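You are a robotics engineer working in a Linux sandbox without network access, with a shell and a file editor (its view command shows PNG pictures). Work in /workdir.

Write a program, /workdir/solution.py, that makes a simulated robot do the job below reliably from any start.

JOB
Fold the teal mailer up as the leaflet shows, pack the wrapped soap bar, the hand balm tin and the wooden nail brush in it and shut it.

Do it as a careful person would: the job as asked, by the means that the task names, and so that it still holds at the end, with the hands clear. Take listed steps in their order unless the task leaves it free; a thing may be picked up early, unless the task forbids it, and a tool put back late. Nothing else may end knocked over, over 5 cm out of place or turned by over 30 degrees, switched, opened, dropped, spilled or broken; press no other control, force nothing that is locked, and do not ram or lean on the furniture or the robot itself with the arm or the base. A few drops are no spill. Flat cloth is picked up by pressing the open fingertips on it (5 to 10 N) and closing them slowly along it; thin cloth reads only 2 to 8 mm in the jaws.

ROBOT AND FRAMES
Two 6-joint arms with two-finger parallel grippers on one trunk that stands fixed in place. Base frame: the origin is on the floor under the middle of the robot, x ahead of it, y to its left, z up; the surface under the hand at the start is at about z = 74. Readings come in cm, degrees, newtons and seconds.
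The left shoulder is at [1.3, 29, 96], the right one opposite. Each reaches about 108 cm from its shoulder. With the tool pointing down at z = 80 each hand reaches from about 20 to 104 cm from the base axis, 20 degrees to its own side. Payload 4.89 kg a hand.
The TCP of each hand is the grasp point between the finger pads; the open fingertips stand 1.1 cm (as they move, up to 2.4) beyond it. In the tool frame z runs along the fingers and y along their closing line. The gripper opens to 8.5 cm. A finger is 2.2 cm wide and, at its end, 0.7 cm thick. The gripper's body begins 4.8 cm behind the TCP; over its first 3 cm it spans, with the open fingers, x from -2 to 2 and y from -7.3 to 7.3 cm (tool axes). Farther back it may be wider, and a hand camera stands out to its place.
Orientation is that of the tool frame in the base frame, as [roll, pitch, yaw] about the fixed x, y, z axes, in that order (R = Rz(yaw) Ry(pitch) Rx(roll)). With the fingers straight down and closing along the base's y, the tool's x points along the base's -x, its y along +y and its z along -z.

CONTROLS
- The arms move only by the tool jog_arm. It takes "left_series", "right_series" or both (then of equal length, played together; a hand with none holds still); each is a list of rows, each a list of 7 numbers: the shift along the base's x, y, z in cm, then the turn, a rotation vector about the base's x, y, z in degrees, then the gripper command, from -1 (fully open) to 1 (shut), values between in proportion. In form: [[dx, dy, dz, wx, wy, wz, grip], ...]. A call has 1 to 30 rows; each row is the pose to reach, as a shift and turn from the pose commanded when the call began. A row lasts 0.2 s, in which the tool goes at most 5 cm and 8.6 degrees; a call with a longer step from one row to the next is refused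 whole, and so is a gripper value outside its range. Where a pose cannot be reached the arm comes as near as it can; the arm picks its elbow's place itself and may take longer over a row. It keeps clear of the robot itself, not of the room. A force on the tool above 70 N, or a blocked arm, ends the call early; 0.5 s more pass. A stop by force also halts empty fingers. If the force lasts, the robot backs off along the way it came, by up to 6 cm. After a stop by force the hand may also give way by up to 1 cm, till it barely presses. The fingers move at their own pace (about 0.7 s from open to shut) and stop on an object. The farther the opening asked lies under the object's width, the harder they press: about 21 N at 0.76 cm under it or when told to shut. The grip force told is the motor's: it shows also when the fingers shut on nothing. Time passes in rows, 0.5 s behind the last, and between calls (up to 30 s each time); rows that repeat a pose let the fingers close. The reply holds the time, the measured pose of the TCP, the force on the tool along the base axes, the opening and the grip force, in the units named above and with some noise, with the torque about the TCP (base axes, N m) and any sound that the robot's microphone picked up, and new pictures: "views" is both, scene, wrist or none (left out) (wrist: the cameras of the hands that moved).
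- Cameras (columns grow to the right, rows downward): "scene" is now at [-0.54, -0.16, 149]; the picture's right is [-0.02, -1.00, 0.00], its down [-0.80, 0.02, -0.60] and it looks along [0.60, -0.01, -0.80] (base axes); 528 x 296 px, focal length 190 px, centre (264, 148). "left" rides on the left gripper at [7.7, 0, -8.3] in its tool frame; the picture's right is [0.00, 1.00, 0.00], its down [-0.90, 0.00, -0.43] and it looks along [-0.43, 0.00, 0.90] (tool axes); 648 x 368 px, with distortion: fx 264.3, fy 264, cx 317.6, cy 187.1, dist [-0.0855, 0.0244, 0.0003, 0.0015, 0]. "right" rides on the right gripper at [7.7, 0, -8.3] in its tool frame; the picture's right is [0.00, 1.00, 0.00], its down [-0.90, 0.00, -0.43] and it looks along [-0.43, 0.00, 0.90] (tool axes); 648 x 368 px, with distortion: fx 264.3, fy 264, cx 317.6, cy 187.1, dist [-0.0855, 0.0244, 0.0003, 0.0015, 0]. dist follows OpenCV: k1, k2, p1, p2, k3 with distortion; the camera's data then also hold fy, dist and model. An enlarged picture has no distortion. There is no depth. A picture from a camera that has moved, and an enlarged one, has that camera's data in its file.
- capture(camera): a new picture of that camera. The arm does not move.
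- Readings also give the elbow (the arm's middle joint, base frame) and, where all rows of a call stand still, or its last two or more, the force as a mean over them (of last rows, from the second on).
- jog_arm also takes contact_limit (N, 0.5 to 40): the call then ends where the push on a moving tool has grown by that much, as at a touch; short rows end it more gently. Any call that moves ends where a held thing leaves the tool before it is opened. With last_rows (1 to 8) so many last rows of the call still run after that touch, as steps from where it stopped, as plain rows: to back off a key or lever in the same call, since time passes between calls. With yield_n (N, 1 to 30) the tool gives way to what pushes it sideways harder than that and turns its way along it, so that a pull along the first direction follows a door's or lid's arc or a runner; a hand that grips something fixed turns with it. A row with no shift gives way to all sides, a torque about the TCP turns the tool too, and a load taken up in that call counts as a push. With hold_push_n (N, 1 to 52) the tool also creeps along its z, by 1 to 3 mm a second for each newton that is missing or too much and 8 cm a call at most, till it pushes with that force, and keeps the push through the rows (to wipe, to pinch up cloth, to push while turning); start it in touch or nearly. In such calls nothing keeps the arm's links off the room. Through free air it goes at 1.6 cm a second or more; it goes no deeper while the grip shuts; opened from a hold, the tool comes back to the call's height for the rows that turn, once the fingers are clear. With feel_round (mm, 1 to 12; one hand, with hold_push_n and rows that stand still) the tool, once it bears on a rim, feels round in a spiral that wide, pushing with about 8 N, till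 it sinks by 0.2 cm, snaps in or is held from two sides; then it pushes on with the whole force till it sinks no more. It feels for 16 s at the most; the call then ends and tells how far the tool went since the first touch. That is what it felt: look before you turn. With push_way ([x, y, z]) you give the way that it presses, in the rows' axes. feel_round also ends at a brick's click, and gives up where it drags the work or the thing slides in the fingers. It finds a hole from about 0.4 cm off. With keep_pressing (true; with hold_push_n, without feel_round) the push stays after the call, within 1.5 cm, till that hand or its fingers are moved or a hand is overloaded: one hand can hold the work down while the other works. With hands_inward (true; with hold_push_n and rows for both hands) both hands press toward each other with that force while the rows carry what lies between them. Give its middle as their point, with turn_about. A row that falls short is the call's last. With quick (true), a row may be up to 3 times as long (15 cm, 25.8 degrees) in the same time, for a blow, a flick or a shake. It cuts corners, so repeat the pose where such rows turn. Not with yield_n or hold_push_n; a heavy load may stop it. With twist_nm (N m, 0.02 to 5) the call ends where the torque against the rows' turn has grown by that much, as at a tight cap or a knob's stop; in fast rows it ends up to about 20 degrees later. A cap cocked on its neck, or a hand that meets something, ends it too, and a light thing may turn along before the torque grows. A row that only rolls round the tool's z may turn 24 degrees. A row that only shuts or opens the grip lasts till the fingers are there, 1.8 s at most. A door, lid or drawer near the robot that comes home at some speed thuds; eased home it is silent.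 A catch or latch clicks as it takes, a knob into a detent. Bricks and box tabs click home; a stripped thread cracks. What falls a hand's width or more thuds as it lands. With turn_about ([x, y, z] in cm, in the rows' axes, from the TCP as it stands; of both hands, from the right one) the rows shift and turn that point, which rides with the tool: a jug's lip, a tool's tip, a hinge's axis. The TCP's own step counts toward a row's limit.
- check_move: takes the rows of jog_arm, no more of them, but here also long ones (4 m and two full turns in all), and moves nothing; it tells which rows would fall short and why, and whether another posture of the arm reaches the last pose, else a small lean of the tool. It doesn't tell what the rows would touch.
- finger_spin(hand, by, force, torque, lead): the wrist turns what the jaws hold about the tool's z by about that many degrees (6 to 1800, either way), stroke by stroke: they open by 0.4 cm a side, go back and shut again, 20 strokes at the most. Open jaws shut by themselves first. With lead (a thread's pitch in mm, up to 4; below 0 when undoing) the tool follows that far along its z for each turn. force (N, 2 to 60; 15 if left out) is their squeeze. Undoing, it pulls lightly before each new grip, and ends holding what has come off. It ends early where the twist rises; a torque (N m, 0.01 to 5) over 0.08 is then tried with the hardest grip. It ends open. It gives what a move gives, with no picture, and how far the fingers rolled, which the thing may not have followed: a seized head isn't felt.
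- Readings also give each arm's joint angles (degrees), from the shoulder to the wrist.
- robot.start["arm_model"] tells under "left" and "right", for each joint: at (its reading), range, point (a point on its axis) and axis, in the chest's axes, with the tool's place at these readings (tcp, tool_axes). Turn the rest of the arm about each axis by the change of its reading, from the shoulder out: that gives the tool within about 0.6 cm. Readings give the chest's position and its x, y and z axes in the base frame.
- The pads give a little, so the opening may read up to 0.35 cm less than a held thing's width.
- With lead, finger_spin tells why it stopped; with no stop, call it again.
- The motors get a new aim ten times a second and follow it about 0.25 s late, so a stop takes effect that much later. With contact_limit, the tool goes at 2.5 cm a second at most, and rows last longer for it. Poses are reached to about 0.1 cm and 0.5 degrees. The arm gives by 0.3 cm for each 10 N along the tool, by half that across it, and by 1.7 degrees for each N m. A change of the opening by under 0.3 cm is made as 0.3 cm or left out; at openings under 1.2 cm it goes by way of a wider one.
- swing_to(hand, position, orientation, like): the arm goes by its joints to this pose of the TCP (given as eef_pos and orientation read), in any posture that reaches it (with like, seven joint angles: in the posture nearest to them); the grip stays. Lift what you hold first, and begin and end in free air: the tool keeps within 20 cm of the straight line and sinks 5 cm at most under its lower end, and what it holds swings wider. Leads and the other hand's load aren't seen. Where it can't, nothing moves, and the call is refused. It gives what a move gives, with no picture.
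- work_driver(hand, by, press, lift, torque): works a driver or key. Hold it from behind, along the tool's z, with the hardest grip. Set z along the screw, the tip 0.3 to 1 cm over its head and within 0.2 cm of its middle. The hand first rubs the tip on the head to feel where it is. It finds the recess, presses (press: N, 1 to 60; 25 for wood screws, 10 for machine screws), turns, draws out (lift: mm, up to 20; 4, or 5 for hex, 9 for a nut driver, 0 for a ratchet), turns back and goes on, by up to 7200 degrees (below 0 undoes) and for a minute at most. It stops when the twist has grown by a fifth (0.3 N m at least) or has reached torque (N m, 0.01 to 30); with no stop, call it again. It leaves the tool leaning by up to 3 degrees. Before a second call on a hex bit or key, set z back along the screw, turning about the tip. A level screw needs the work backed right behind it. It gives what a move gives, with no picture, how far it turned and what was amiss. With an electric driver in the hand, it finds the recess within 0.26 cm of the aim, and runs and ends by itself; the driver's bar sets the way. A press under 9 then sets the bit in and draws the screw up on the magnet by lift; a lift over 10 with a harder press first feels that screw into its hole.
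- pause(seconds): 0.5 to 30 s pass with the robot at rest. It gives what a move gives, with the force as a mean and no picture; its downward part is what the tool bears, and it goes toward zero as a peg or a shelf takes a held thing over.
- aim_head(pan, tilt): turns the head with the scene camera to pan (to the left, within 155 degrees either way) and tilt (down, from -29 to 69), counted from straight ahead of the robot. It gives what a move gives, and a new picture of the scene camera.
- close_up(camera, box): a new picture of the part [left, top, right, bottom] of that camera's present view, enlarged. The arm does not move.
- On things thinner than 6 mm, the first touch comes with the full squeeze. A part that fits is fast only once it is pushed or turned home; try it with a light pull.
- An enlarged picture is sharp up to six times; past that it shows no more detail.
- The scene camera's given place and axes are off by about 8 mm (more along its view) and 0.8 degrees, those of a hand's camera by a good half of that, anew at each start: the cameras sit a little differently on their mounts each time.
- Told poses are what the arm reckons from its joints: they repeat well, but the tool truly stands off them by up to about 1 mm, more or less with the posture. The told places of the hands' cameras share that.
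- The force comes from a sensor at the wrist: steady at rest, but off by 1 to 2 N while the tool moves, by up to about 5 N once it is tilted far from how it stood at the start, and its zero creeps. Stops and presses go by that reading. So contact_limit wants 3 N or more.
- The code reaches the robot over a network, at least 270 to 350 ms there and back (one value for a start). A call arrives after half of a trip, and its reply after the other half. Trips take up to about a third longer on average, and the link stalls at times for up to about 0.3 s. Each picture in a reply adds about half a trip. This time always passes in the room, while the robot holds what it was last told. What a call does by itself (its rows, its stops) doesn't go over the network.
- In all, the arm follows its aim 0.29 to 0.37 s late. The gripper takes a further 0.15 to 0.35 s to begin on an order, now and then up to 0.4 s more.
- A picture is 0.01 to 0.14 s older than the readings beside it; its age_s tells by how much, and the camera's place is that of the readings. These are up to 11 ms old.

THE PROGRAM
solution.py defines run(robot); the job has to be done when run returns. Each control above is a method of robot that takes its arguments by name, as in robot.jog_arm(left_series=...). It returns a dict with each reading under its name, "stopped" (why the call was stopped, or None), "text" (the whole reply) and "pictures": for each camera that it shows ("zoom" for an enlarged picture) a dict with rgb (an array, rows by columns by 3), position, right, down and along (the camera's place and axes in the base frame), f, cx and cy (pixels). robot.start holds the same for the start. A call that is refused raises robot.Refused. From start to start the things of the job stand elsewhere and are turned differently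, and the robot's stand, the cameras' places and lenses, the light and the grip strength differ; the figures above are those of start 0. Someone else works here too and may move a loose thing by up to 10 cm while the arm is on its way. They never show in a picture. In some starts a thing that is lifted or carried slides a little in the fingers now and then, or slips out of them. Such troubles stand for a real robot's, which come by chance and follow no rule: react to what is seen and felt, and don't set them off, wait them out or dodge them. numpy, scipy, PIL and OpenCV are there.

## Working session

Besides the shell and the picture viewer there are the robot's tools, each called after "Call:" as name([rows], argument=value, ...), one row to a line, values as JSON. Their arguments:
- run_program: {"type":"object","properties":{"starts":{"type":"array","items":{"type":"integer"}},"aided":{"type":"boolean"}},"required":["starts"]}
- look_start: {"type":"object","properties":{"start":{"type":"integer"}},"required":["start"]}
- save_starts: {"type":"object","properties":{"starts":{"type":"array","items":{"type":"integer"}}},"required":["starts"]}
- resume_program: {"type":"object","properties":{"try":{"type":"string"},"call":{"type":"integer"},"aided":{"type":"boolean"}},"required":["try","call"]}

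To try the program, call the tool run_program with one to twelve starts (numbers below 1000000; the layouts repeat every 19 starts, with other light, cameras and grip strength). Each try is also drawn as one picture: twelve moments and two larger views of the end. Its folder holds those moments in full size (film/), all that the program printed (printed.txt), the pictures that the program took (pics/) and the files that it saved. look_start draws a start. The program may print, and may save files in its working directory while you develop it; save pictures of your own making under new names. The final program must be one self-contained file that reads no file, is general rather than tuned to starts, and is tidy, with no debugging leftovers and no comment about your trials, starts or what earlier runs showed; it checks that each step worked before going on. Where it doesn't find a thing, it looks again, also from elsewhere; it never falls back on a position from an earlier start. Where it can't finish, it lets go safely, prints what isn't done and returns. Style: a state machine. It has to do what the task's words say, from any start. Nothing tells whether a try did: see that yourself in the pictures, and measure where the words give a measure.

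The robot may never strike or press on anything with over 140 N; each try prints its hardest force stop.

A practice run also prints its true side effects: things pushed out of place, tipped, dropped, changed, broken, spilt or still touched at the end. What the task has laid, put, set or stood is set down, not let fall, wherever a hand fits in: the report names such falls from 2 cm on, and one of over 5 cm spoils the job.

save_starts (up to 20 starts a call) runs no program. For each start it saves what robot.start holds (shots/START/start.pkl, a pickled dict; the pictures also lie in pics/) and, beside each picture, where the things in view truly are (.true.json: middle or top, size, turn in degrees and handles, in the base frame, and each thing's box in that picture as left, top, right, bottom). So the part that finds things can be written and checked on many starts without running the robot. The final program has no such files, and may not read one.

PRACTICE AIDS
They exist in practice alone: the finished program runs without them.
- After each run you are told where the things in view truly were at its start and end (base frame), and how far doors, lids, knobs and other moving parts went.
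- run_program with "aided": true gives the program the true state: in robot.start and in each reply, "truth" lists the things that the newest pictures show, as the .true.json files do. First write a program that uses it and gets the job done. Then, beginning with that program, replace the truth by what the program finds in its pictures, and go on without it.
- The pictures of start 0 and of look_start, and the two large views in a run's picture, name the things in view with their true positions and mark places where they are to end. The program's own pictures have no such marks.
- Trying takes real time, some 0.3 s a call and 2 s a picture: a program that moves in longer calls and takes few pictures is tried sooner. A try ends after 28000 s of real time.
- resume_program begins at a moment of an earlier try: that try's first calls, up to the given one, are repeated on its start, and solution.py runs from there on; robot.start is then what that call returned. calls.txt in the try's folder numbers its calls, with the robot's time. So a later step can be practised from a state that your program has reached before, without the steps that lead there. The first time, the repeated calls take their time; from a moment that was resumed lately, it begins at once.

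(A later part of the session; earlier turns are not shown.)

```bash
cd /workdir && cat src/70_job.py src/60_pack.py
```

```text
# ---------------------------------------------------------------- the job

TABLE_HEIGHT = 74.0


class Job:
    """The state machine.  Each state does one thing and returns the state that follows."""

    def __init__(self, robot):
        self.hands = Hands(robot)
        self.eyes = Eyes(self.hands)
        self.folder = Folder(self.hands)
        self.packer = Packer(self.hands, self.eyes)
        self.attempts = Counter()
        self.height = None
        self.table = None
        self.mailer = None
        self.calibrated_at = None
        self.arranged = False
        self.doubted = ()
        self.spots = {}
        self.clicks = Counter()
        self.pressed = set()
        self.placed = set()
        self.inside = {}
        self.packed = False

    def run(self):
        state = self.survey
        while state:
            try:
                state = state()
            except Setback as setback:
                print(f"setback: {setback}")
                state = self.recover
            except GiveUp as reason:
                self.stop(reason)
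                return

    def attempt(self, what, most):
        self.attempts[what] += 1
        if self.attempts[what] > most:
            raise GiveUp(f"{what} failed {most} times")

    # ------------------------------------------------------------ before folding

    def survey(self):
        """Finds the flat blank, the table's edges and the things to pack."""
        self.attempt("laying the blank ready", 16)
        height = self.height or TABLE_HEIGHT
        self.stand_aside()
        for pan in (0, 30, -30):
            self.eyes.turn_head(pan, 50)
            view = self.eyes.from_head(65 * bearing(pan) + height * EZ, 88)
            blank = find_blank(view, height)
            if blank:
                break
        else:
            raise Setback("the mailer is not in sight")
        self.mailer, _ = align([Silhouette(view)], blank)
        if self.height is None:
            return self.gauge
        if self.calibrated_at is None:
            return self.calibrate
        self.table = Table(view, self.mailer)
        self.spots = self.loose_things([view], ITEMS)
        if len(self.spots) < len(ITEMS):
            self.spots = {**self.loose_things(self.hand_views(), ITEMS), **self.spots}
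        self.table.clear_of(self.spots)
        return self.arrange

    def gauge(self):
        self.height = feel_table(self.hands, self.mailer)
        self.mailer = Mailer(vec(*self.mailer.place[:2], self.height, self.mailer.place[3]), FLAT)
        return self.calibrate

    def calibrate(self):
        """Looks at the flat blank from several sides to learn how each camera sits on its mount."""
        x, y, z = self.mailer.to_base(MIDDLE)
        self.hands.use_frame(vec(min(x - 7, 64), y, z), 0)
        self.hands.settle({side: [Pose(vec(2, side * 19, 33), UPRIGHT, 0.0)] for side in HAND})
        views = self.hand_views()
        self.hands.settle({side: [lookout(side)] for side in HAND})
        shapes = [Silhouette(view) for view in views + self.mailer_views()]
        errors = dict(self.eyes.errors)
        mailer, share = align(shapes, search_place(shapes, self.mailer, (4, 1.5, 0.5)), errors=errors)
        if share < 0.8:
            self.arranged = False
            raise Setback("the views of the blank do not agree")
        self.mailer, self.eyes.errors, self.calibrated_at = mailer, errors, mailer.place
        return self.inspect if self.arranged else self.survey

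    def arrange(self):
        """Slides the blank to where it can be folded, first putting aside what lies in its way."""
        way = plan_way(self.table, self.mailer, self.spots)
        if self.clear_away(sweep_of(way)):
            return self.survey
        if len(way) > 1:
            print("sliding the blank")
            drag(self.hands, way)
            return self.survey
        self.arranged = True
        return self.calibrate if np.abs(self.mailer.place - self.calibrated_at).max() > 3 else self.inspect

    def clear_away(self, sweep, near=4.0):
        """Puts aside one thing that hinders the blank.  Tells whether there was one."""
        for item, spot in self.spots.items():
            if hinders(item, spot, sweep, near):
                self.attempt(f"putting the {item.name} aside", 5)
                print(f"putting the {item.name} aside")
                target = free_spot(self.table, item, self.spots, sweep)
                self.packer.put_aside(self.hand_for(spot), item, spot, target)
                self.spots[item] = target
                return True
        return False

    # ------------------------------------------------------------ looking

    def stand_aside(self, x=42.0):
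        self.hands.use_frame((self.height or TABLE_HEIGHT) * EZ, 0)
        self.hands.settle({side: [Pose(vec(x, side * 34 + 3, 31), UPRIGHT, 0.0)] for side in HAND})

    def hand_for(self, spot):
        return LEFT if spot.point[1] > self.mailer.place[1] else RIGHT

    def hand_views(self):
        return [self.eyes.from_hand(side, self.mailer.place[:3]) for side in HAND]

    def mailer_views(self):
        return self.hand_views() + [self.eyes.from_head(self.mailer.to_base(vec(5, 0, 6)), 38)]

    def loose_things(self, views, items):
        """Where the views show these things on the table."""
        grid = level_grid(self.table.grid[0, 0], (100, 180), 0.25)
        on_table = self.table.holds(grid)
        if self.locked():
            on_table &= np.any(np.abs(self.mailer.to_box(grid)[..., :2]) > (BASE_X, BASE_Y), -1)
        found = ((item, find_item(view, item, grid, on_table, 2.2)) for view in views for item in items)
        return {item: spot for item, spot in found if spot}

    def inspect(self):
        """Measures where the mailer stands and how far each hinge is folded, and picks what to do next."""
        self.enter_box_frame()
        shift = vec(*[(0, 0), (-5, 3), (3, -3)][self.attempts["making out the mailer"] % 3], 0)
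        self.hands.settle({side: [moved(lookout(side), shift * (1, side, 0))] for side in HAND})
        views = self.mailer_views()
        seen = measure_mailer(views, self.mailer, self.doubted)
        if seen is None:
            self.attempt("making out the mailer", 8)
            return self.inspect
        self.mailer, self.doubted = seen, ()
        self.enter_box_frame()
        if not self.locked():
            self.spots.update(self.loose_things(views, ITEMS))
            if self.clear_away(sweep_of([self.mailer]), 2.0):
                return self.inspect
        if self.packed:
            return self.shut
        return self.fold if self.next_fold() else self.peek

    def enter_box_frame(self):
        self.hands.use_frame(self.mailer.place[:3], self.mailer.place[3])

    # ------------------------------------------------------------ folding

    def locked(self):
        """The sides whose tabs have clicked home and whose wall has stayed upright."""
        return [side for side in HAND if self.clicks[side] >= 2 and self.mailer.angles["outer", side] > 82]

    def next_fold(self):
        """The first step of the leaflet that is still to do: its name, its move, its side and the angles it should leave."""
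        angles, folder = self.mailer.angles, self.folder

        def lacks(hinge, name, good, least):
            return angles[hinge] < max(good - 2 * self.attempts[name], least)

        def with_ears(wall):
            return {wall: 87, **{(wall + " ear", side): -18 for side in HAND}}

        if angles["back"] < 25 and lacks("front", "front wall", 87, 78):
            return "front wall", folder.front_wall, (), with_ears("front")
        if angles["back"] < 25:
            return "lid's raising", folder.raise_lid, (), {"back": 44, ("wing", LEFT): 22}
        if max(angles["back ear", side] for side in HAND) < 40 and lacks("back", "back wall", 87, 78):
            return "back wall", folder.back_wall, (), with_ears("back")
        loose = [side for side in HAND if side not in self.locked()]
        for side in loose:
            ears = ("front ear", side), ("back ear", side)
            if angles["outer", side] < 20 and min(angles[ear] for ear in ears) < 70:
                return f"{HAND[side]} ears", folder.ears, (side,), dict.fromkeys(ears, 89)
        for side in loose:
            if angles["outer", side] < 38:
                return f"{HAND[side]} outer wall", folder.side_wall, (side,), {("outer", side): 51}
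        if len(loose) == 2 and any(lacks(wall, "squaring", 86, 0) for wall in ("front", "back")):
            return "squaring", folder.square_walls, (RIGHT,), {"front": 88, "back": 88}
        for side in loose:
            rolled = {("outer", side): 90, ("front ear", side): 90, ("back ear", side): 90}
            if side not in self.pressed and angles["outer", side] > 80 and angles["top", side] + angles["inner", side] > 150:
                return f"{HAND[side]} tabs", folder.press_home, (side,), {**rolled, ("top", side): 93, ("inner", side): 86}
            return f"{HAND[side]} inner wall", folder.roll_side, (side,), {**rolled, ("top", side): 73, ("inner", side): 106}
        for side in HAND:
            if lacks(("wing", side), f"{HAND[side]} wing", 90, 85):
                return f"{HAND[side]} wing", folder.wing, (side,), {("wing", side): 98}
        if angles["tuck"] < 22:
            return "tuck flap's kink", folder.kink_tuck, (LEFT,), {"tuck": 36}
        if lacks("tuck", "tuck flap", 63, 52):
            return "tuck flap", folder.fold_tuck, (LEFT,), {"tuck": 70}
        return None

    def fold(self):
        name, move, sides, expected = self.next_fold()
        self.attempt(name, 6)
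        print(f"folding: {name}")
        angles, clicks = self.mailer.angles, self.hands.clicks
        self.folder.withdraw({})
        self.mailer, self.doubted = self.mailer.folded(expected), list(expected)
        self.pressed = set(sides) if move == self.folder.press_home else set()
        try:
            move(*sides, angles)
        finally:
            if move in (self.folder.roll_side, self.folder.press_home):
                self.clicks[sides[0]] += self.hands.clicks - clicks
        return self.inspect

    # ------------------------------------------------------------ packing and shutting

    def peek(self):
        """Looks into the tray to see what is in it."""
        self.hands.settle({LEFT: [Pose(vec(-3, 2, 29), UPRIGHT, 0.0)], RIGHT: [standby(RIGHT)]})
        view = self.eyes.from_hand(LEFT, self.mailer.place[:3])
        grid = level_grid(self.mailer.place[:3] + vec(-14, -14, CARD), (28, 28), 0.125)
        inside = np.all(np.abs(self.mailer.to_box(grid)[..., :2]) < (BASE_X, WALL_Y), -1)
        self.inside = {item: spot for item in ITEMS if (spot := find_item(view, item, grid, inside, 1.8))}
        return self.pack

    def search(self, item):
        """Looks for a thing on the table, from several places if need be."""
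        for x in (42, 62):
            self.stand_aside(x)
            head = self.eyes.from_head(vec(65, 0, self.height), 88)
            found = self.loose_things([head], [item]) or self.loose_things(self.hand_views(), [item])
            if found:
                return found[item]
        return None

    def pack(self):
        """Packs the next thing: the soap and the tin along the side walls, the brush between them."""
        for item, x, side in ((SOAP, 0.4, LEFT), (TIN, -1.0, RIGHT), (BRUSH, 0.4, 0)):
            if item in self.inside:
                continue
            spot = self.search(item)
            if spot is None and item in self.placed:
                continue
            self.attempt(f"packing the {item.name}", 6)
            if spot is None:
                raise Setback(f"the {item.name} is not in sight")
            hand = self.hand_for(spot)
            if item is not TIN and self.packer.cramped(hand, spot):
                self.packer.put_aside(hand, item, spot, Spot(spot.point, -hand * 90))
                return self.pack
            print(f"packing the {item.name}")
            wing = self.mailer.angles["wing", side or LEFT]
            y = side * (min(8.5, 9.2 - 5.5 * np.sin(np.radians(wing - 90))) - item.width / 2)
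            self.enter_box_frame()
            self.packer.put_in(hand, item, spot, x, y)
            self.placed.add(item)
            return self.inspect
        self.packed = True
        return self.inspect

    def shut(self):
        angles = self.mailer.angles
        if angles["back"] + angles["lid"] > 172:
            return self.finish
        self.attempt("shutting the lid", 5)
        print("shutting the lid")
        self.folder.withdraw({})
        self.mailer, self.doubted = self.mailer.folded({"lid": 90, "tuck": 90}), ["lid", "tuck"]
        self.folder.shut_lid(LEFT, angles)
        return self.inspect

    def finish(self):
        self.stand_aside()
        print("done: the mailer is folded, packed and shut")

    # ------------------------------------------------------------ when something goes wrong

    def let_go(self):
        if self.packer.held:
            self.packer.put_back()
        self.folder.back_off()

    def recover(self):
        self.attempt("getting over setbacks", 30)
        self.let_go()
        if not self.arranged:
            return self.survey
        self.enter_box_frame()
        self.folder.regroup()
        return self.inspect

    def stop(self, reason):
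        """Lets go of everything and tells what is not done."""
        try:
            self.let_go()
            self.stand_aside()
        except Setback as setback:
            print(f"the hands could not be taken away: {setback}")
        undone = ["the lid is not shut"] + [f"the {item.name} is not packed" for item in ITEMS if item not in self.placed]
        if not self.packed and (not self.arranged or self.next_fold()):
            undone.append("the mailer is not folded")
        print(f"stopped, as {reason}: " + "; ".join(reversed(undone)))


def run(robot):
    Job(robot).run()


# ---------------------------------------------------------------- packing

GRIP_HEIGHT = 0.8
CARRY = lean(-EX, 24) @ UPRIGHT


def facing(side, spot):
    """A spot with its heading counted so that the camera of a hand that grips there keeps off the mailer."""
    return Spot(spot.point, wrap(spot.heading + side * 25, 180) - side * 25)


class Packer:
    """Picks things up across their width and sets them down."""

    def __init__(self, hands, eyes):
        self.hands, self.eyes = hands, eyes
        self.held = None

    def in_frame(self, spot):
        hands = self.hands
        return Spot((spot.point - hands.origin) @ hands.axes * (1, 1, 0),
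                    spot.heading - np.degrees(np.arctan2(hands.axes[1, 0], hands.axes[0, 0])))

    def cramped(self, side, spot):
        """Whether a hand that leans over a thing would come too near its own shoulder."""
        point, heading = self.in_frame(facing(side, spot))
        return self.hands.crowding(side, Pose(point - EX, rot(EZ, heading) @ CARRY, OPEN)).any()

    def sight(self, side, item, spot):
        """Goes above a thing and measures where it lies."""
        hands = self.hands
        for _ in range(3):
            spot = Spot(spot.point, -side * 70) if item is TIN else facing(side, spot)
            point, heading = self.in_frame(spot)
            hands.settle({side: [Pose(point + 15 * EZ, rot(EZ, heading) @ UPRIGHT, min(OPEN, item.width + 3.2))]})
            view = self.eyes.from_hand(side, spot.point)
            seen = find_item(view, item, level_grid(spot.point - vec(17, 17, 0), (34, 34), 0.125), True, 1.3)
            if seen is None:
                raise Setback(f"the {item.name} is not where it was seen")
            seen = Spot(seen.point, spot.heading + (0 if item is TIN else wrap(seen.heading - spot.heading, 180)))
            if np.linalg.norm(seen.point - spot.point) < 4 and abs(seen.heading - spot.heading) < 25:
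                return seen
            spot = seen
        raise Setback(f"the {item.name} could not be measured")

    def pick(self, side, item, spot, posture):
        """Takes a thing from the table.  Returns the pose in which it was gripped."""
        hands = self.hands
        point, heading = self.in_frame(self.sight(side, item, spot))
        grip = Pose(point + GRIP_HEIGHT * EZ, rot(EZ, heading) @ posture, hands.width[side], 0.5)
        hands.move({side: [moved(grip, 6 * EZ), moved(grip, 2.6 * EZ, 2.0)]})
        if hands.move({side: [grip]}, contact_limit=5):
            raise Setback(f"a finger came down on something beside the {item.name}")
        grip = moved(grip, width=item.width - 1.0)
        hands.move({side: [moved(grip, wait=5)]})
        if not item.width - 0.7 < hands.opening(side) < item.width + 0.6:
            raise Setback(f"the fingers closed to {hands.opening(side):.1f} cm on the {item.name}")
        hands.carrying = True
        self.held = side, item, grip
        return grip

    def set_down(self, side, item, pose):
        """Lowers the held thing from just above a pose till it touches, and lets go of it."""
        hands = self.hands
        if hands.opening(side) < item.width - 0.8:
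            raise Setback(f"the {item.name} has slipped out of the fingers")
        if not hands.move({side: [moved(pose, -0.5 * EZ, 0.25)]}, contact_limit=3):
            raise Setback(f"the {item.name} did not touch down")
        hands.carrying, self.held = False, None
        hands.move({side: [moved(hands.pose(side), 0.1 * EZ, wait=4, width=item.width + 0.6)]})

    def put_back(self):
        """After a setback, returns a thing that is still in the fingers to where it was taken from."""
        hands = self.hands
        side, item, grip = self.held
        hands.carrying, self.held = False, None
        if hands.opening(side) > item.width - 0.8:
            hands.resync(side)
            up = moved(hands.pose(side), pace=1.5)
            up = up._replace(tip=vec(min(up.tip[0], -1.3), up.tip[1], 9.0) if abs(up.tip[1]) < 16 else up.tip + EZ)
            hands.move({side: [up, moved(up, vec(-5, 0, 0), 2.0), grip._replace(tip=vec(*grip.tip[:2], up.tip[2]), pace=2.5),
                               moved(grip, 1.5 * EZ, 1.0)]})
            self.set_down(side, item, grip)

    def put_aside(self, side, item, spot, target):
        hands = self.hands
        grip = self.pick(side, item, spot, UPRIGHT)
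        point, heading = self.in_frame(facing(side, target))
        there = Pose(point + GRIP_HEIGHT * EZ, grip.R if item is TIN else rot(EZ, heading) @ UPRIGHT, grip.width)
        hands.move({side: [moved(grip, 2.8 * EZ, 1.0), moved(there, 2.8 * EZ, 2.5), moved(there, 1.2 * EZ, 1.0)]})
        self.set_down(side, item, there)
        hands.move({side: [moved(hands.pose(side), 4 * EZ, 1.5), moved(hands.pose(side), 15 * EZ)]})

    def put_in(self, side, item, spot, x, y):
        """Sets a thing down in the tray, the hand leaning away from the lid, and pushes it sideways to its place."""
        hands = self.hands
        grip = self.pick(side, item, spot, CARRY)
        inside = Pose(vec(x, np.clip(y, -2.8, 2.8), GRIP_HEIGHT), CARRY, grip.width)
        over = inside._replace(tip=vec(min(x, -1.3), inside.tip[1], 8.6))
        before = moved(over, vec(-5, 0, 0), 2.5)
        beside = moved(before, vec(0, np.sign(grip.tip[1]) * 20 - before.tip[1], 0), 2.5)
        hands.move({side: [moved(grip, 2.8 * EZ, 1.0), moved(beside, -4.5 * EZ, 2.5),
                           moved(beside, 0, 2.0), before, moved(over, 0, 1.5)]})
        if hands.move({side: [moved(inside, 1.6 * EZ, 0.5)]}, contact_limit=6):
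            raise Setback(f"the {item.name} met something on its way into the tray")
        self.set_down(side, item, inside)
        path = [moved(hands.pose(side), 2.8 * EZ, 1.0)]
        if y != inside.tip[1]:
            behind = np.sign(y) * (item.width / 2 + FINGER_Y)
            start = Pose(vec(x, inside.tip[1] - behind - np.sign(y) * 0.9, 1.2), CARRY, 0.0, 1.0)
            end = start._replace(tip=vec(x, y - behind, 1.2))
            path += [moved(start, 2.6 * EZ, 1.5, 3), start, moved(end, 0, 0.7, 1), moved(end, vec(0, -np.sign(y), 2.6), 1.0)]
        last = path[-1]
        out = last._replace(tip=vec(over.tip[0], last.tip[1], over.tip[2]), pace=1.5)
        hands.move({side: path + [out, moved(out, vec(-6, 0, 1), 2.5)]})
        hands.move({side: [moved(out, vec(-9, side * 10, 8)), standby(side)]})
```

```bash
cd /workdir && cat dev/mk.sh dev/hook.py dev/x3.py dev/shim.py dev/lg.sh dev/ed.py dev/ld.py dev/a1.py
```

```text
#!/bin/bash
# usage: dev/mk.sh                 -> clean solution.py
#        dev/mk.sh dev [RUN CALL]  -> with logging, dev/hook.py, and the state of a run at a call
cd /workdir
if [ -z "$1" ]; then cat src/*.py > solution.py
else cat src/*.py dev/shim.py dev/x3.py dev/hook.py > solution.py
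  if [ -n "$2" ]; then python3 - "$2" "$3" <<'PY'
import sys,glob,base64,os
f=sorted(glob.glob(f'/workdir/runs/{sys.argv[1]}*/state_{int(sys.argv[2]):04d}_*.pkl'),key=os.path.getmtime)[-1]; print(f)
s=open('/workdir/solution.py').read().replace('#RESUME#','RESUME=%r'%base64.b64encode(open(f,'rb').read()))
open('/workdir/solution.py','w').write(s)
PY
  fi
fi
python3 -c "import ast;ast.parse(open('solution.py').read())" && wc -l solution.py
def until(job,D,state): return state.__name__=='fold' and 'inner' in job.next_fold()[0]

# ---------------------------------------------------------------- dev: logging + checkpoints
import zlib, base64, io, time as _time, traceback
RESUME=None
_print=print
def print(*a,**k):
    with open('log.txt','a') as f: _print(*a,**k,file=f)
#RESUME#
_G=globals()
class _P(pickle.Pickler):
    def persistent_id(s,o):
        if isinstance(o,Dev): return ('dev',)
        if isinstance(o,type) and _G.get(o.__name__) is o and o.__module__==Job.__module__: return ('cls',o.__name__)
        if isinstance(o,Item): return ('item',ITEMS.index(o))
class _U(pickle.Unpickler):
    def persistent_load(s,p): return s.D if p[0]=='dev' else ITEMS[p[1]] if p[0]=='item' else _G[p[1]]
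def dumps(o):
    f=io.BytesIO(); _P(f).dump(o); return zlib.compress(f.getvalue())
def loads(b,D=None):
    u=_U(io.BytesIO(zlib.decompress(b))); u.D=D; return u.load()
TN={SOAP:'wrapped soap bar',TIN:'hand balm tin',BRUSH:'wooden nail brush'}
_D=None
_vinit=View.__init__
def _vi(s,camera,picture,error,around):
    _vinit(s,camera,picture,error,around); s.raw=dict(camera=camera,picture=picture,error=np.array(error),around=around,n=_D.n if _D else 0,pose=None)
View.__init__=_vi
_hh=View.hide_hand
def _hh2(s,pose): _hh(s,pose); s.raw['pose']=tuple(pose)
View.hide_hand=_hh2
def unraw(r):
    v=View(r['camera'],r['picture'],r['error'],r['around'])
    if r['pose']: v.hide_hand(Pose(*r['pose']))
    return v
def tplace(T):
    m=T['teal mailer']; return vec(*m['centre'][:2],73.95,wrap(m['yaw']+90))
def cmp_mailer(m,guess=None):
    T=_D.T
    if 'teal mailer' not in T: return f'{m.place} '+' '.join(f'{short(n)}={a:.0f}' for n,a in m.angles.items() if abs(a)>3)
    out=f'{m.place} d={m.place-tplace(T)} '
    for n,a in m.angles.items():
        t=T.get(tname(n),{}).get('now')
        if t is None: out+=f'{short(n)}={a:.0f}? ' if abs(a)>3 else ''
        elif abs(a)>3 or abs(t)>3: out+=f'{short(n)}={a:.0f}' + (f'({t:.0f}{"!" if abs(a-t)>6 else ""}) ' if abs(a-t)>1.5 else ' ')
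    return out
_mm=measure_mailer
def measure_mailer(views,mailer,hinges):
    t=_time.process_time(); r=_mm(views,mailer,hinges)
    if _D:
        open(f'obs_{_D.n:04d}.pkl','wb').write(dumps(dict(views=[v.raw for v in views],guess=mailer,hinges=hinges,T=dict(_D.T),got=r)))
        print(f'    see {_time.process_time()-t:.1f}s',cmp_mailer(r) if r else None)
    return r
_fi=find_item
def find_item(view,item,grid,allowed,slack):
    r=_fi(view,item,grid,allowed,slack)
    if _D and slack<2:
        open(f'item_{_D.n:04d}_{item.name[:4]}.pkl','wb').write(dumps(dict(view=view.raw,item=item,corner=grid[0,0],allowed=allowed,slack=slack,T=dict(_D.T))))
        t=_D.T.get(TN[item])
        print('    item',item.name,r and f'{r.point[:2]} {r.heading:.0f}',t and f"true {t['centre']} {t['yaw']}")
    return r
def run(robot):
    global _D
    D=_D=Dev(robot)
    if RESUME:
        job,name,D.n,T=loads(base64.b64decode(RESUME),D); D.T={**T,**D.T}
        job.hands.reply=robot.start if 'left_eef_pos' in robot.start else job.hands.reply
        fresh=Job(type('R',(),dict(start={'arm_model':{HAND[k]:{'point':[[6,42*k,0]]} for k in HAND},**job.hands.reply})))
        for a,b in((job,fresh),(job.hands,fresh.hands),(job.folder,fresh.folder),(job.packer,fresh.packer),(job.eyes,fresh.eyes)):
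            for k,v in b.__dict__.items(): a.__dict__.setdefault(k,v)
        state=getattr(job,name)
    else:
        job=Job(D); state=job.survey
    if 'hook' in _G: state=hook(job,D,state)
    while state:
        job.hands.reply={k:v for k,v in job.hands.reply.items() if k!='pictures'}
        if job.eyes.head is not None: job.eyes.head.raw=None
        open(f'state_{D.n:04d}_{state.__name__}.pkl','wb').write(dumps((job,state.__name__,D.n,D.T)))
        if state.__name__ not in('inspect','fold'): print(f"[{D.n} t={job.hands.reply['time']:.0f}] {state.__name__}")
        elif state.__name__=='fold': print(f"[{D.n} t={job.hands.reply['time']:.0f}]",end=' ')
        if 'until' in _G and until(job,D,state): return
        was=state.__name__
        try: state=state()
        except Setback as e: print(f'setback at {D.n}:',e); state=job.recover
        except GiveUp as e: job.stop(e); return
        if was=='calibrate': print('   ',cmp_mailer(job.mailer),*job.eyes.errors.values())
        if was=='survey' and job.mailer: print('   ',cmp_mailer(job.mailer),job.table and (job.table.front,job.table.left),*[f"{i.name[:4]}{s.point[:2]-(D.T[TN[i]]['centre'][:2] if TN[i] in D.T else 0)}" for i,s in job.spots.items()])

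# ---------------------------------------------------------------- dev shim (truth)
np.set_printoptions(precision=2,suppress=True,linewidth=200)
def tname(n):
    if isinstance(n,tuple): return 'teal mailer '+HAND[n[1]]+' '+{'wing':'lid wing','outer':'outer wall','top':'wall top','inner':'inner wall'}.get(n[0],n[0])
    return 'teal mailer '+{'front':'front wall','back':'back wall','tuck':'tuck flap'}.get(n,n)
def short(n): return (n[0].replace('front ','f').replace('back ','b')+'LR'[n[1]<0]) if isinstance(n,tuple) else n
class Dev:
    def __init__(s,robot):
        s.n=0; s.T={}; s.robot=robot; s.Refused=robot.Refused; s.start=robot.start; s.take(robot.start); s.sc=robot.start.get('pictures',{}).get('scene')
    def take(s,r):
        s.new={t['name']:t for t in r.get('truth') or []}; s.T.update(s.new); s.r=r
    def __getattr__(s,name):
        def f(**kw):
            s.n+=1; r=getattr(s.robot,name)(**kw); s.take(r)
            for l in r['text'].split('\n'):
                if any(k in l.lower() for k in('click','sound','heard','thud','short')): print('      #',s.n,l[:200])
            if r.get('stopped') and 'contact_limit' not in kw: print('      #',s.n,'STOP',r['stopped'][:60])
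            if 'left_eef_pos' in r:
                with open('moves.txt','a') as g: g.write(f"{s.n} {name} t={r['time']:.0f} "+' '.join(k for k in kw if 'series' not in k)+' | '+' | '.join(f"{h[0].upper()}{'*' if h+'_series' in kw else ' '}({' '.join('%.1f'%v for v in r[h+'_eef_pos'])}) F({' '.join('%.0f'%v for v in r.get(h+'_mean force',r[h+'_contact_force']))}) w{r[h+'_width']:.2f}" for h in('left','right'))+f" {(r.get('stopped') or '')[22:50]} {s.changes()}\n")
            return r
        return f
    def changes(s):
        A=s.angles(); old=s.__dict__.setdefault('old2',{}); ch={n:a for n,a in A.items() if abs(a-old.get(n,0))>0.9}; old.update(ch)
        return ' '.join(f'{short(n)}={a:.0f}' for n,a in ch.items())
    def angles(s): return {n:s.new[tname(n)]['now'] for n in HINGES if tname(n) in s.new}
    def snap(s,H,tag='',at=(3,0,6),half=30,cams=()):
        if s.sc is None: s.sc=H.call('capture',camera='scene')['pictures']['scene']
        p=s.sc; o=H.origin if H.origin[2] else np.array([*s.T['teal mailer']['centre'][:2],74])
        d=o+H.axes@np.array(at,float)-p['position']; z=d@p['along']; u=p['cx']+p['f']*(d@p['right'])/z; v=p['cy']+p['f']*(d@p['down'])/z; k=half*p['f']/z
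        H.call('close_up',camera='scene',box=[int(u-k),int(v-k*.56),int(u+k),int(v+k*.56)]); N=s.new
        for c in cams: H.call('capture',camera=c); N.update(s.new)
        s.new=N; s.say(H,tag)
    def say(s,H,tag=''):
        m=s.new.get('teal mailer')
        print(f"[{s.n} t={H.reply.get('time',0):.0f}] {tag}",*['%s(%.1f %.1f %.1f) F(%.0f %.0f %.0f) w%.1f'%('LR'[k<0],*H.measured(k).tip,*H.force(k),H.opening(k)) for k in HAND if H.measured(k).tip[2]<19 or abs(H.measured(k).tip[1])<26],end='' if m else '\n')
        A=s.angles(); old=s.__dict__.setdefault('old',{}); ch={n:a for n,a in A.items() if abs(a-old.get(n,0))>1.2}; old.update(ch)
        if m: print('      ',' '.join(f'{short(n)}={a:.0f}' for n,a in ch.items()),m['centre'],m['yaw'],m['tilt'])
    def frame(s,H):
        m=s.T['teal mailer']; c=np.array(m['centre'][:2]); hd=m['yaw']+90
        a,b=s.T.get(tname(('outer',1))),s.T.get(tname(('outer',-1)))
        if a and b:
            d=np.array(a['pivot'])-b['pivot']; h2=np.degrees(np.arctan2(-d[0],d[1]))
            if abs(wrap(h2-hd))<1: hd=np.clip(hd+wrap(h2-hd),hd-.5,hd+.5)
        H.use_frame([*c,73.93],hd)
def peek(H,cam,at,half):
    p=H.call('capture',camera=cam)['pictures'][cam]
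    d=H.origin+H.axes@np.array(at,float)-p['position']; z=d@p['along']; u=p['cx']+p['f']*(d@p['right'])/z; v=p['cy']+p['f']*(d@p['down'])/z; k=half*p['f']/z
    box=[int(u-k),int(v-k*.56),int(u+k),int(v+k*.56)]
    return lambda: H.call('close_up',camera=cam,box=box)
def known(D,**kw):
    A={'front':89,'back':89,**kw}; A.update({n:D.T[tname(n)]['now'] for n in HINGES if tname(n) in D.T}); return A
import pickle
def lookpose(side): return Pose(vec(0,side*19,33),lean(side*EY,6)@aim(-EZ,side*EY),0.0)
def record(D,H,tag,paths=None):
    r=None
    H.move(paths or {s:[lookpose(s)._replace(wait=1)] for s in HAND})
    V={c:H.call('capture',camera=c)['pictures'][c] for c in('left','right')}
    D.snap(H,tag,at=(5,0,6),half=36); V['zoom']=D.r['pictures']['zoom']
    pickle.dump((V,dict(D.T)),open(f'obs_{D.n:03d}_{tag}.pkl','wb'))
#!/bin/bash
# dev/lg.sh RUN START [from-line]: condensed log
for d in /workdir/runs/$1*_start$2; do echo "== $d"; grep -v "survey$\|arrange$\|calibrate$\|gauge$\|np.float64\|^    item\|held thing left" $d/log.txt | sed 's/ \+/ /g; s/d=\[\(.*\) [-0-9.]* \([-0-9.]*\) *\]/d=[\1 \2]/; s/ see [0-9.]*s//' | awk '{ if ($0 ~ /^\[/) printf "\n%s", $0; else printf " | %s", $0 }' | cut -c1-${W:-230} | tail -n +${3:-1} | awk '{ if ($3=="recover" && ++k>3) next; if ($3!="recover") k=0; print }' | head -${N:-40}; echo; done
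def sub(p,a,b):
    p='/workdir/src/'+[f for f in __import__('os').listdir('/workdir/src') if f.startswith(p)][0]; s=open(p).read(); assert s.count(a)==1,(p,a,s.count(a)); open(p,'w').write(s.replace(a,b))
def between(p,a,b,new):
    p='/workdir/src/'+[f for f in __import__('os').listdir('/workdir/src') if f.startswith(p)][0]; s=open(p).read(); assert s.count(a)==1,(p,a,s.count(a)); i=s.index(a); j=s.index(b,i+1) if b else len(s); open(p,'w').write(s[:i]+new+s[j:])
import sys,glob,types,os
sys.path.insert(0,'/workdir/dev')
_src=''.join(open(f).read() for f in sorted(glob.glob('/workdir/src/*.py')))+open('/workdir/dev/shim.py').read()+open('/workdir/dev/x3.py').read()
exec(compile(_src,'all','exec'),globals())
def rundir(r): return sorted(glob.glob(f'/workdir/runs/{r}*'))[0]
def obs(r,n): return loads(open(f'{rundir(r)}/obs_{n:04d}.pkl','rb').read())
def allobs(r): return [(int(f[-8:-4]),loads(open(f,'rb').read())) for f in sorted(glob.glob(rundir(r)+'/obs_*.pkl'))]
def tangles(T): return {n:T[tname(n)]['now'] for n in HINGES if tname(n) in T}
def overlay(sh,m):
    im=np.clip(sh.view.colour*130,0,255).astype(np.uint8)[...,::-1].copy(); im[sh.view.hidden>0]//=2
    F=m.frames(); B=sh.border(F)
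    for n,(R,t) in F.items():
        P=sh.view.pixels(B[n]@R.T+t)
        for (u,v),d in zip(P,sample(sh.distance,P)): cv2.circle(im,(int(u*8),int(v*8)),6,(0,255,255) if abs(d)<1 else (0,0,255) if d>0 else (255,100,0),-1,shift=3)
    return cv2.resize(im,(648,368))
def sheet(ims,cols=3,path='/workdir/dev/m.png'):
    ims=list(ims); ims+=[ims[0]*0]*(-len(ims)%cols)
    cv2.imwrite(path,np.vstack([np.hstack(ims[i:i+cols]) for i in range(0,len(ims),cols)]))
from ld import *
for r in sys.argv[1:]:
    for n,o in allobs(r):
        A=tangles(o['T']); print(n,' '.join(f'{short(k)}={a:.1f}' for k,a in A.items() if abs(a)>2))
```

```bash
cd /workdir && dev/mk.sh dev
```

```text
1771 solution.py
```

Call:
run_program(starts=[12,1,5], aided=true)

```text
start 12: the program ran to its end; ended at 481 s after 172 calls; force stops 0; side effects: none; picture: runs/059_start12/film.png
truly, at the start (base frame, cm): teal mailer middle [53.2, 3.0, 74.1], turned -87.0 degrees; wrapped soap bar middle [43.5, 34.6, 75.0], turned -22.0 degrees; teal mailer inside top [53.6, 3.0, 74.3], turned -87.0 degrees; hand balm tin middle [64.5, -27.9, 74.9], turned 95.0 degrees; wooden nail brush middle [45.6, -28.2, 75.0], turned -145.0 degrees; teal mailer left inner wall middle [52.1, 24.2, 74.1], turned to 0.0 degrees (shut 90.0, open 0.0); teal mailer left wall top middle [52.2, 20.7, 74.1], turned to 0.0 degrees (shut 90.0, open 0.0); teal mailer left back ear middle [62.2, 17.0, 74.1], turned to 0.0 degrees (shut 90.0, open 0.0); teal mailer left outer wall middle [52.4, 17.1, 74.1], turned to 0.0 degrees (shut 90.0, open 0.0); teal mailer left lid wing middle [72.3, 16.2, 74.1], turned to 0.0 degrees (shut 90.0, open 0.0); teal mailer left front ear middle [42.7, 16.0,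 74.1], turned to -0.0 degrees (shut 90.0, open 0.0); teal mailer right inner wall middle [54.3, -18.2, 74.1], turned to 0.0 degrees (shut 90.0, open 0.0); leaflet middle [87.0, -32.5, 87.3], turned -94.0 degrees; teal mailer right wall top middle [54.1, -14.7, 74.1], turned to 0.0 degrees (shut 90.0, open 0.0); teal mailer back wall middle [63.1, 3.5, 74.1], turned to -0.0 degrees (shut 90.0, open 0.0); teal mailer right outer wall middle [53.9, -11.1, 74.1], turned to 0.0 degrees (shut 90.0, open 0.0)
truly, at the end (base frame, cm): teal mailer middle [54.0, 2.9, 74.1], turned -89.0 degrees; wrapped soap bar middle [41.5, 37.7, 75.0], turned -22.0 degrees; teal mailer inside top [54.4, 3.0, 74.3], turned -89.0 degrees; hand balm tin middle [64.5, -27.9, 74.9], turned 95.0 degrees; wooden nail brush middle [43.0, -31.8, 75.0], turned -146.0 degrees; teal mailer left lid wing middle [60.4, 15.0, 87.3], turned to 23.2 degrees (shut 90.0, open 0.0); teal mailer right lid wing middle [61.7, -9.1, 87.3], turned to -1.5 degrees (shut 90.0, open 0.0); teal mailer tuck flap middle [62.1, 3.1, 96.5], turned to -0.0 degrees (shut 90.0, open 0.0); teal mailer left inner wall middle [53.8, 20.4, 82.2], turned to 1.4 degrees (shut 90.0, open 0.0); teal mailer right inner wall middle [54.3, -14.5, 82.2], turned to 1.4 degrees (shut 90.0, open 0.0); teal mailer left wall top middle [53.8, 18.2, 79.4], turned to 1.3 degrees (shut 90.0, open 0.0); teal mailer right wall top middle [54.3, -12.3, 79.4], turned to 1.4 degrees (shut 90.0, open 0.0); teal mailer lid middle [61.5, 3.1, 87.1], turned to -1.3 degrees (shut 90.0, open 0.0); teal mailer left outer wall middle [53.9, 15.9, 76.6], turned to 49.5 degrees (shut 90.0, open 0.0); teal mailer left front ear middle [50.1, 13.4, 77.4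], turned to 89.2 degrees (shut 90.0, open 0.0); teal mailer right front ear middle [50.4, -7.6, 77.4], turned to 89.9 degrees (shut 90.0, open 0.0)
truly, parts that move: teal mailer left inner wall turns from 90 (shut) to 0 (open) degrees: 0 at the start, 0 to 9.4 on the way, 1.4 at the end; teal mailer left wall top turns from 90 (shut) to 0 (open) degrees: 0 at the start, 0 to 13.3 on the way, 1.3 at the end; teal mailer left back ear turns from 90 (shut) to 0 (open) degrees: 0 at the start, -28 to 155.6 on the way, 90.2 at the end; teal mailer left outer wall turns from 90 (shut) to 0 (open) degrees: 0 at the start, 0 to 92.4 on the way, 49.5 at the end; teal mailer left lid wing turns from 90 (shut) to 0 (open) degrees: 0 at the start, 0 to 46.3 on the way, 23.2 at the end; teal mailer left front ear turns from 90 (shut) to 0 (open) degrees: -0 at the start, -40.9 to 153.1 on the way, 89.2 at the end; teal mailer right inner wall turns from 90 (shut) to 0 (open) degrees: 0 at the start, 0 to 9.3 on the way, 1.4 at the end; teal mailer right wall top turns from 90 (shut) to 0 (open) degrees: 0 at the start, -0.4 to 13.2 on the way, 1.4 at the end

start 1: the program ran to its end; ended at 466 s after 173 calls; force stops 0; side effects: none; picture: runs/059_start1/film.png
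truly, at the start (base frame, cm): teal mailer middle [66.3, 5.7, 74.1], turned -97.0 degrees; wrapped soap bar middle [52.6, 26.2, 75.0], turned 129.0 degrees; teal mailer inside top [66.7, 5.6, 74.3], turned -97.0 degrees; hand balm tin middle [55.0, -26.4, 74.9], turned -104.0 degrees; wooden nail brush middle [70.8, -27.6, 75.0], turned 79.0 degrees; teal mailer left front ear middle [58.2, 20.2, 74.1], turned to -0.0 degrees (shut 90.0, open 0.0); teal mailer left wall top middle [68.4, 23.2, 74.1], turned to 0.0 degrees (shut 90.0, open 0.0); teal mailer left outer wall middle [67.9, 19.7, 74.1], turned to 0.0 degrees (shut 90.0, open 0.0); teal mailer left inner wall middle [68.8, 26.7, 74.1], turned to 0.0 degrees (shut 90.0, open 0.0); teal mailer front wall middle [56.5, 6.8, 74.1], turned to 0.0 degrees (shut 90.0, open 0.0); teal mailer right inner wall middle [63.8, -15.4, 74.1], turned to 0.0 degrees (shut 90.0, open 0.0); teal mailer left back ear middle [77.6, 17.9, 74.1], turned to 0.0 degrees (shut 90.0, open 0.0); teal mailer right wall top middle [64.2, -11.9, 74.1], turned to 0.0 degrees (shut 90.0, open 0.0); teal mailer right outer wall middle [64.6, -8.3, 74.1], turned to 0.0 degrees (shut 90.0, open 0.0); teal mailer right front ear middle [55.0, -6.6, 74.1], turned to -0.0 degrees (shut 90.0, open 0.0); teal mailer back wall middle [76.1, 4.5, 74.1], turned to -0.0 degrees (shut 90.0, open 0.0)
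truly, at the end (base frame, cm): teal mailer middle [63.9, 5.7, 74.1], turned -93.0 degrees; wrapped soap bar middle [53.7, 42.4, 75.0], turned 129.0 degrees; teal mailer inside top [64.3, 5.7, 74.3], turned -93.0 degrees; hand balm tin middle [55.0, -26.4, 74.9], turned -104.0 degrees; wooden nail brush middle [70.8, -27.6, 75.0], turned 79.0 degrees; teal mailer left lid wing middle [71.1, 17.3, 87.3], turned to 22.3 degrees (shut 90.0, open 0.0); teal mailer right lid wing middle [70.9, -6.8, 87.2], turned to -0.8 degrees (shut 90.0, open 0.0); teal mailer tuck flap middle [72.2, 5.3, 96.5], turned to 0.0 degrees (shut 90.0, open 0.0); teal mailer left inner wall middle [64.7, 23.1, 82.2], turned to 1.3 degrees (shut 90.0, open 0.0); teal mailer right inner wall middle [63.0, -11.6, 82.2], turned to 1.4 degrees (shut 90.0, open 0.0); teal mailer left wall top middle [64.6, 21.0, 79.4], turned to 1.3 degrees (shut 90.0, open 0.0); teal mailer right wall top middle [63.1, -9.5, 79.4], turned to 1.4 degrees (shut 90.0, open 0.0); teal mailer lid middle [71.4, 5.4, 87.1], turned to -1.2 degrees (shut 90.0, open 0.0); teal mailer right front ear middle [59.5, -4.6, 77.5], turned to 88.7 degrees (shut 90.0, open 0.0); teal mailer left front ear middle [60.5, 16.3, 77.5], turned to 91.2 degrees (shut 90.0, open 0.0); teal mailer left outer wall middle [64.5, 18.7, 76.6], turned to 49.6 degrees (shut 90.0, open 0.0)
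truly, parts that move: teal mailer left front ear turns from 90 (shut) to 0 (open) degrees: -0 at the start, -28.5 to 156.6 on the way, 91.2 at the end; teal mailer left wall top turns from 90 (shut) to 0 (open) degrees: 0 at the start, -0.1 to 12.3 on the way, 1.3 at the end; teal mailer left outer wall turns from 90 (shut) to 0 (open) degrees: 0 at the start, 0 to 93.2 on the way, 49.6 at the end; teal mailer left inner wall turns from 90 (shut) to 0 (open) degrees: 0 at the start, 0 to 8.3 on the way, 1.3 at the end; teal mailer front wall turns from 90 (shut) to 0 (open) degrees: 0 at the start, 0 to 147.3 on the way, 85.8 at the end; teal mailer right inner wall turns from 90 (shut) to 0 (open) degrees: 0 at the start, 0 to 8.9 on the way, 1.4 at the end; teal mailer left back ear turns from 90 (shut) to 0 (open) degrees: 0 at the start, -27.9 to 153.4 on the way, 88.5 at the end; teal mailer right wall top turns from 90 (shut) to 0 (open) degrees: 0 at the start, -0.3 to 12.6 on the way, 1.4 at the end

start 5: the program ran to its end; ended at 553 s after 199 calls; force stops 0; side effects: none; picture: runs/059_start5/film.png
truly, at the start (base frame, cm): teal mailer middle [66.6, -5.9, 74.1], turned 159.0 degrees; wrapped soap bar middle [52.0, 28.8, 75.0], turned -2.0 degrees; teal mailer inside top [66.5, -6.2, 74.3], turned 159.0 degrees; hand balm tin middle [52.1, -40.1, 74.9], turned -14.0 degrees; wooden nail brush middle [42.4, -31.2, 75.0], turned -100.0 degrees; teal mailer tuck flap middle [56.2, -32.9, 74.1], turned to -0.0 degrees (shut 90.0, open 0.0); teal mailer right front ear middle [57.6, 8.1, 74.1], turned to -0.0 degrees (shut 90.0, open 0.0); leaflet middle [88.9, -45.8, 87.3], turned -100.0 degrees; teal mailer left lid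 wing middle [70.9, -28.7, 74.1], turned to 0.0 degrees (shut 90.0, open 0.0); teal mailer right wall top middle [50.1, 0.5, 74.1], turned to 0.0 degrees (shut 90.0, open 0.0); teal mailer right inner wall middle [46.8, 1.8, 74.1], turned to 0.0 degrees (shut 90.0, open 0.0); teal mailer right outer wall middle [53.5, -0.8, 74.1], turned to 0.0 degrees (shut 90.0, open 0.0); teal mailer lid middle [59.6, -24.2, 74.1], turned to 0.0 degrees (shut 90.0, open 0.0); teal mailer front wall middle [70.2, 3.4, 74.1], turned to 0.0 degrees (shut 90.0, open 0.0); teal mailer right back ear middle [50.5, -10.1, 74.1], turned to 0.0 degrees (shut 90.0, open 0.0); teal mailer right lid wing middle [48.2, -20.0, 74.1], turned to 0.0 degrees (shut 90.0, open 0.0)
truly, at the end (base frame, cm): teal mailer middle [53.5, 2.9, 74.1], turned -96.0 degrees; wrapped soap bar middle [52.2, 37.6, 75.0], turned -1.0 degrees; teal mailer inside top [53.9, 2.9, 74.3], turned -96.0 degrees; hand balm tin middle [52.1, -40.1, 74.9], turned -14.0 degrees; wooden nail brush middle [42.4, -31.2, 75.0], turned -100.0 degrees; teal mailer left lid wing middle [61.2, 14.1, 87.3], turned to 23.0 degrees (shut 90.0, open 0.0); teal mailer right lid wing middle [59.6, -10.0, 87.3], turned to -1.1 degrees (shut 90.0, open 0.0); teal mailer tuck flap middle [61.5, 2.0, 96.5], turned to 0.0 degrees (shut 90.0, open 0.0); teal mailer right inner wall middle [51.6, -14.4, 82.2], turned to 1.4 degrees (shut 90.0, open 0.0); teal mailer left inner wall middle [55.3, 20.3, 82.1], turned to 1.4 degrees (shut 90.0, open 0.0); teal mailer right wall top middle [51.9, -12.3, 79.4], turned to 1.4 degrees (shut 90.0, open 0.0); teal mailer lid middle [60.8, 2.1, 87.1], turned to -1.3 degrees (shut 90.0, open 0.0);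 teal mailer left wall top middle [55.1, 18.1, 79.4], turned to 1.3 degrees (shut 90.0, open 0.0); teal mailer right outer wall middle [52.1, -10.0, 76.6], turned to 49.5 degrees (shut 90.0, open 0.0); teal mailer right back ear middle [56.1, -7.9, 77.4], turned to 90.4 degrees (shut 90.0, open 0.0); teal mailer right front ear middle [48.6, -7.2, 77.4], turned to 89.7 degrees (shut 90.0, open 0.0)
truly, parts that move: teal mailer tuck flap turns from 90 (shut) to 0 (open) degrees: -0 at the start, -0 to -0 on the way, 0 at the end; teal mailer right front ear turns from 90 (shut) to 0 (open) degrees: -0 at the start, -47.6 to 155.7 on the way, 89.7 at the end; teal mailer left lid wing turns from 90 (shut) to 0 (open) degrees: 0 at the start, 0 to 46 on the way, 23 at the end; teal mailer right wall top turns from 90 (shut) to 0 (open) degrees: 0 at the start, -0.3 to 13.8 on the way, 1.4 at the end; teal mailer right inner wall turns from 90 (shut) to 0 (open) degrees: 0 at the start, 0 to 9.6 on the way, 1.4 at the end; teal mailer right outer wall turns from 90 (shut) to 0 (open) degrees: 0 at the start, 0 to 92.2 on the way, 49.5 at the end; teal mailer lid turns from 90 (shut) to 0 (open) degrees: 0 at the start, -4.1 to 6.7 on the way, -1.3 at the end; teal mailer front wall turns from 90 (shut) to 0 (open) degrees: 0 at the start, 0 to 151.9 on the way, 88.4 at the end
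```

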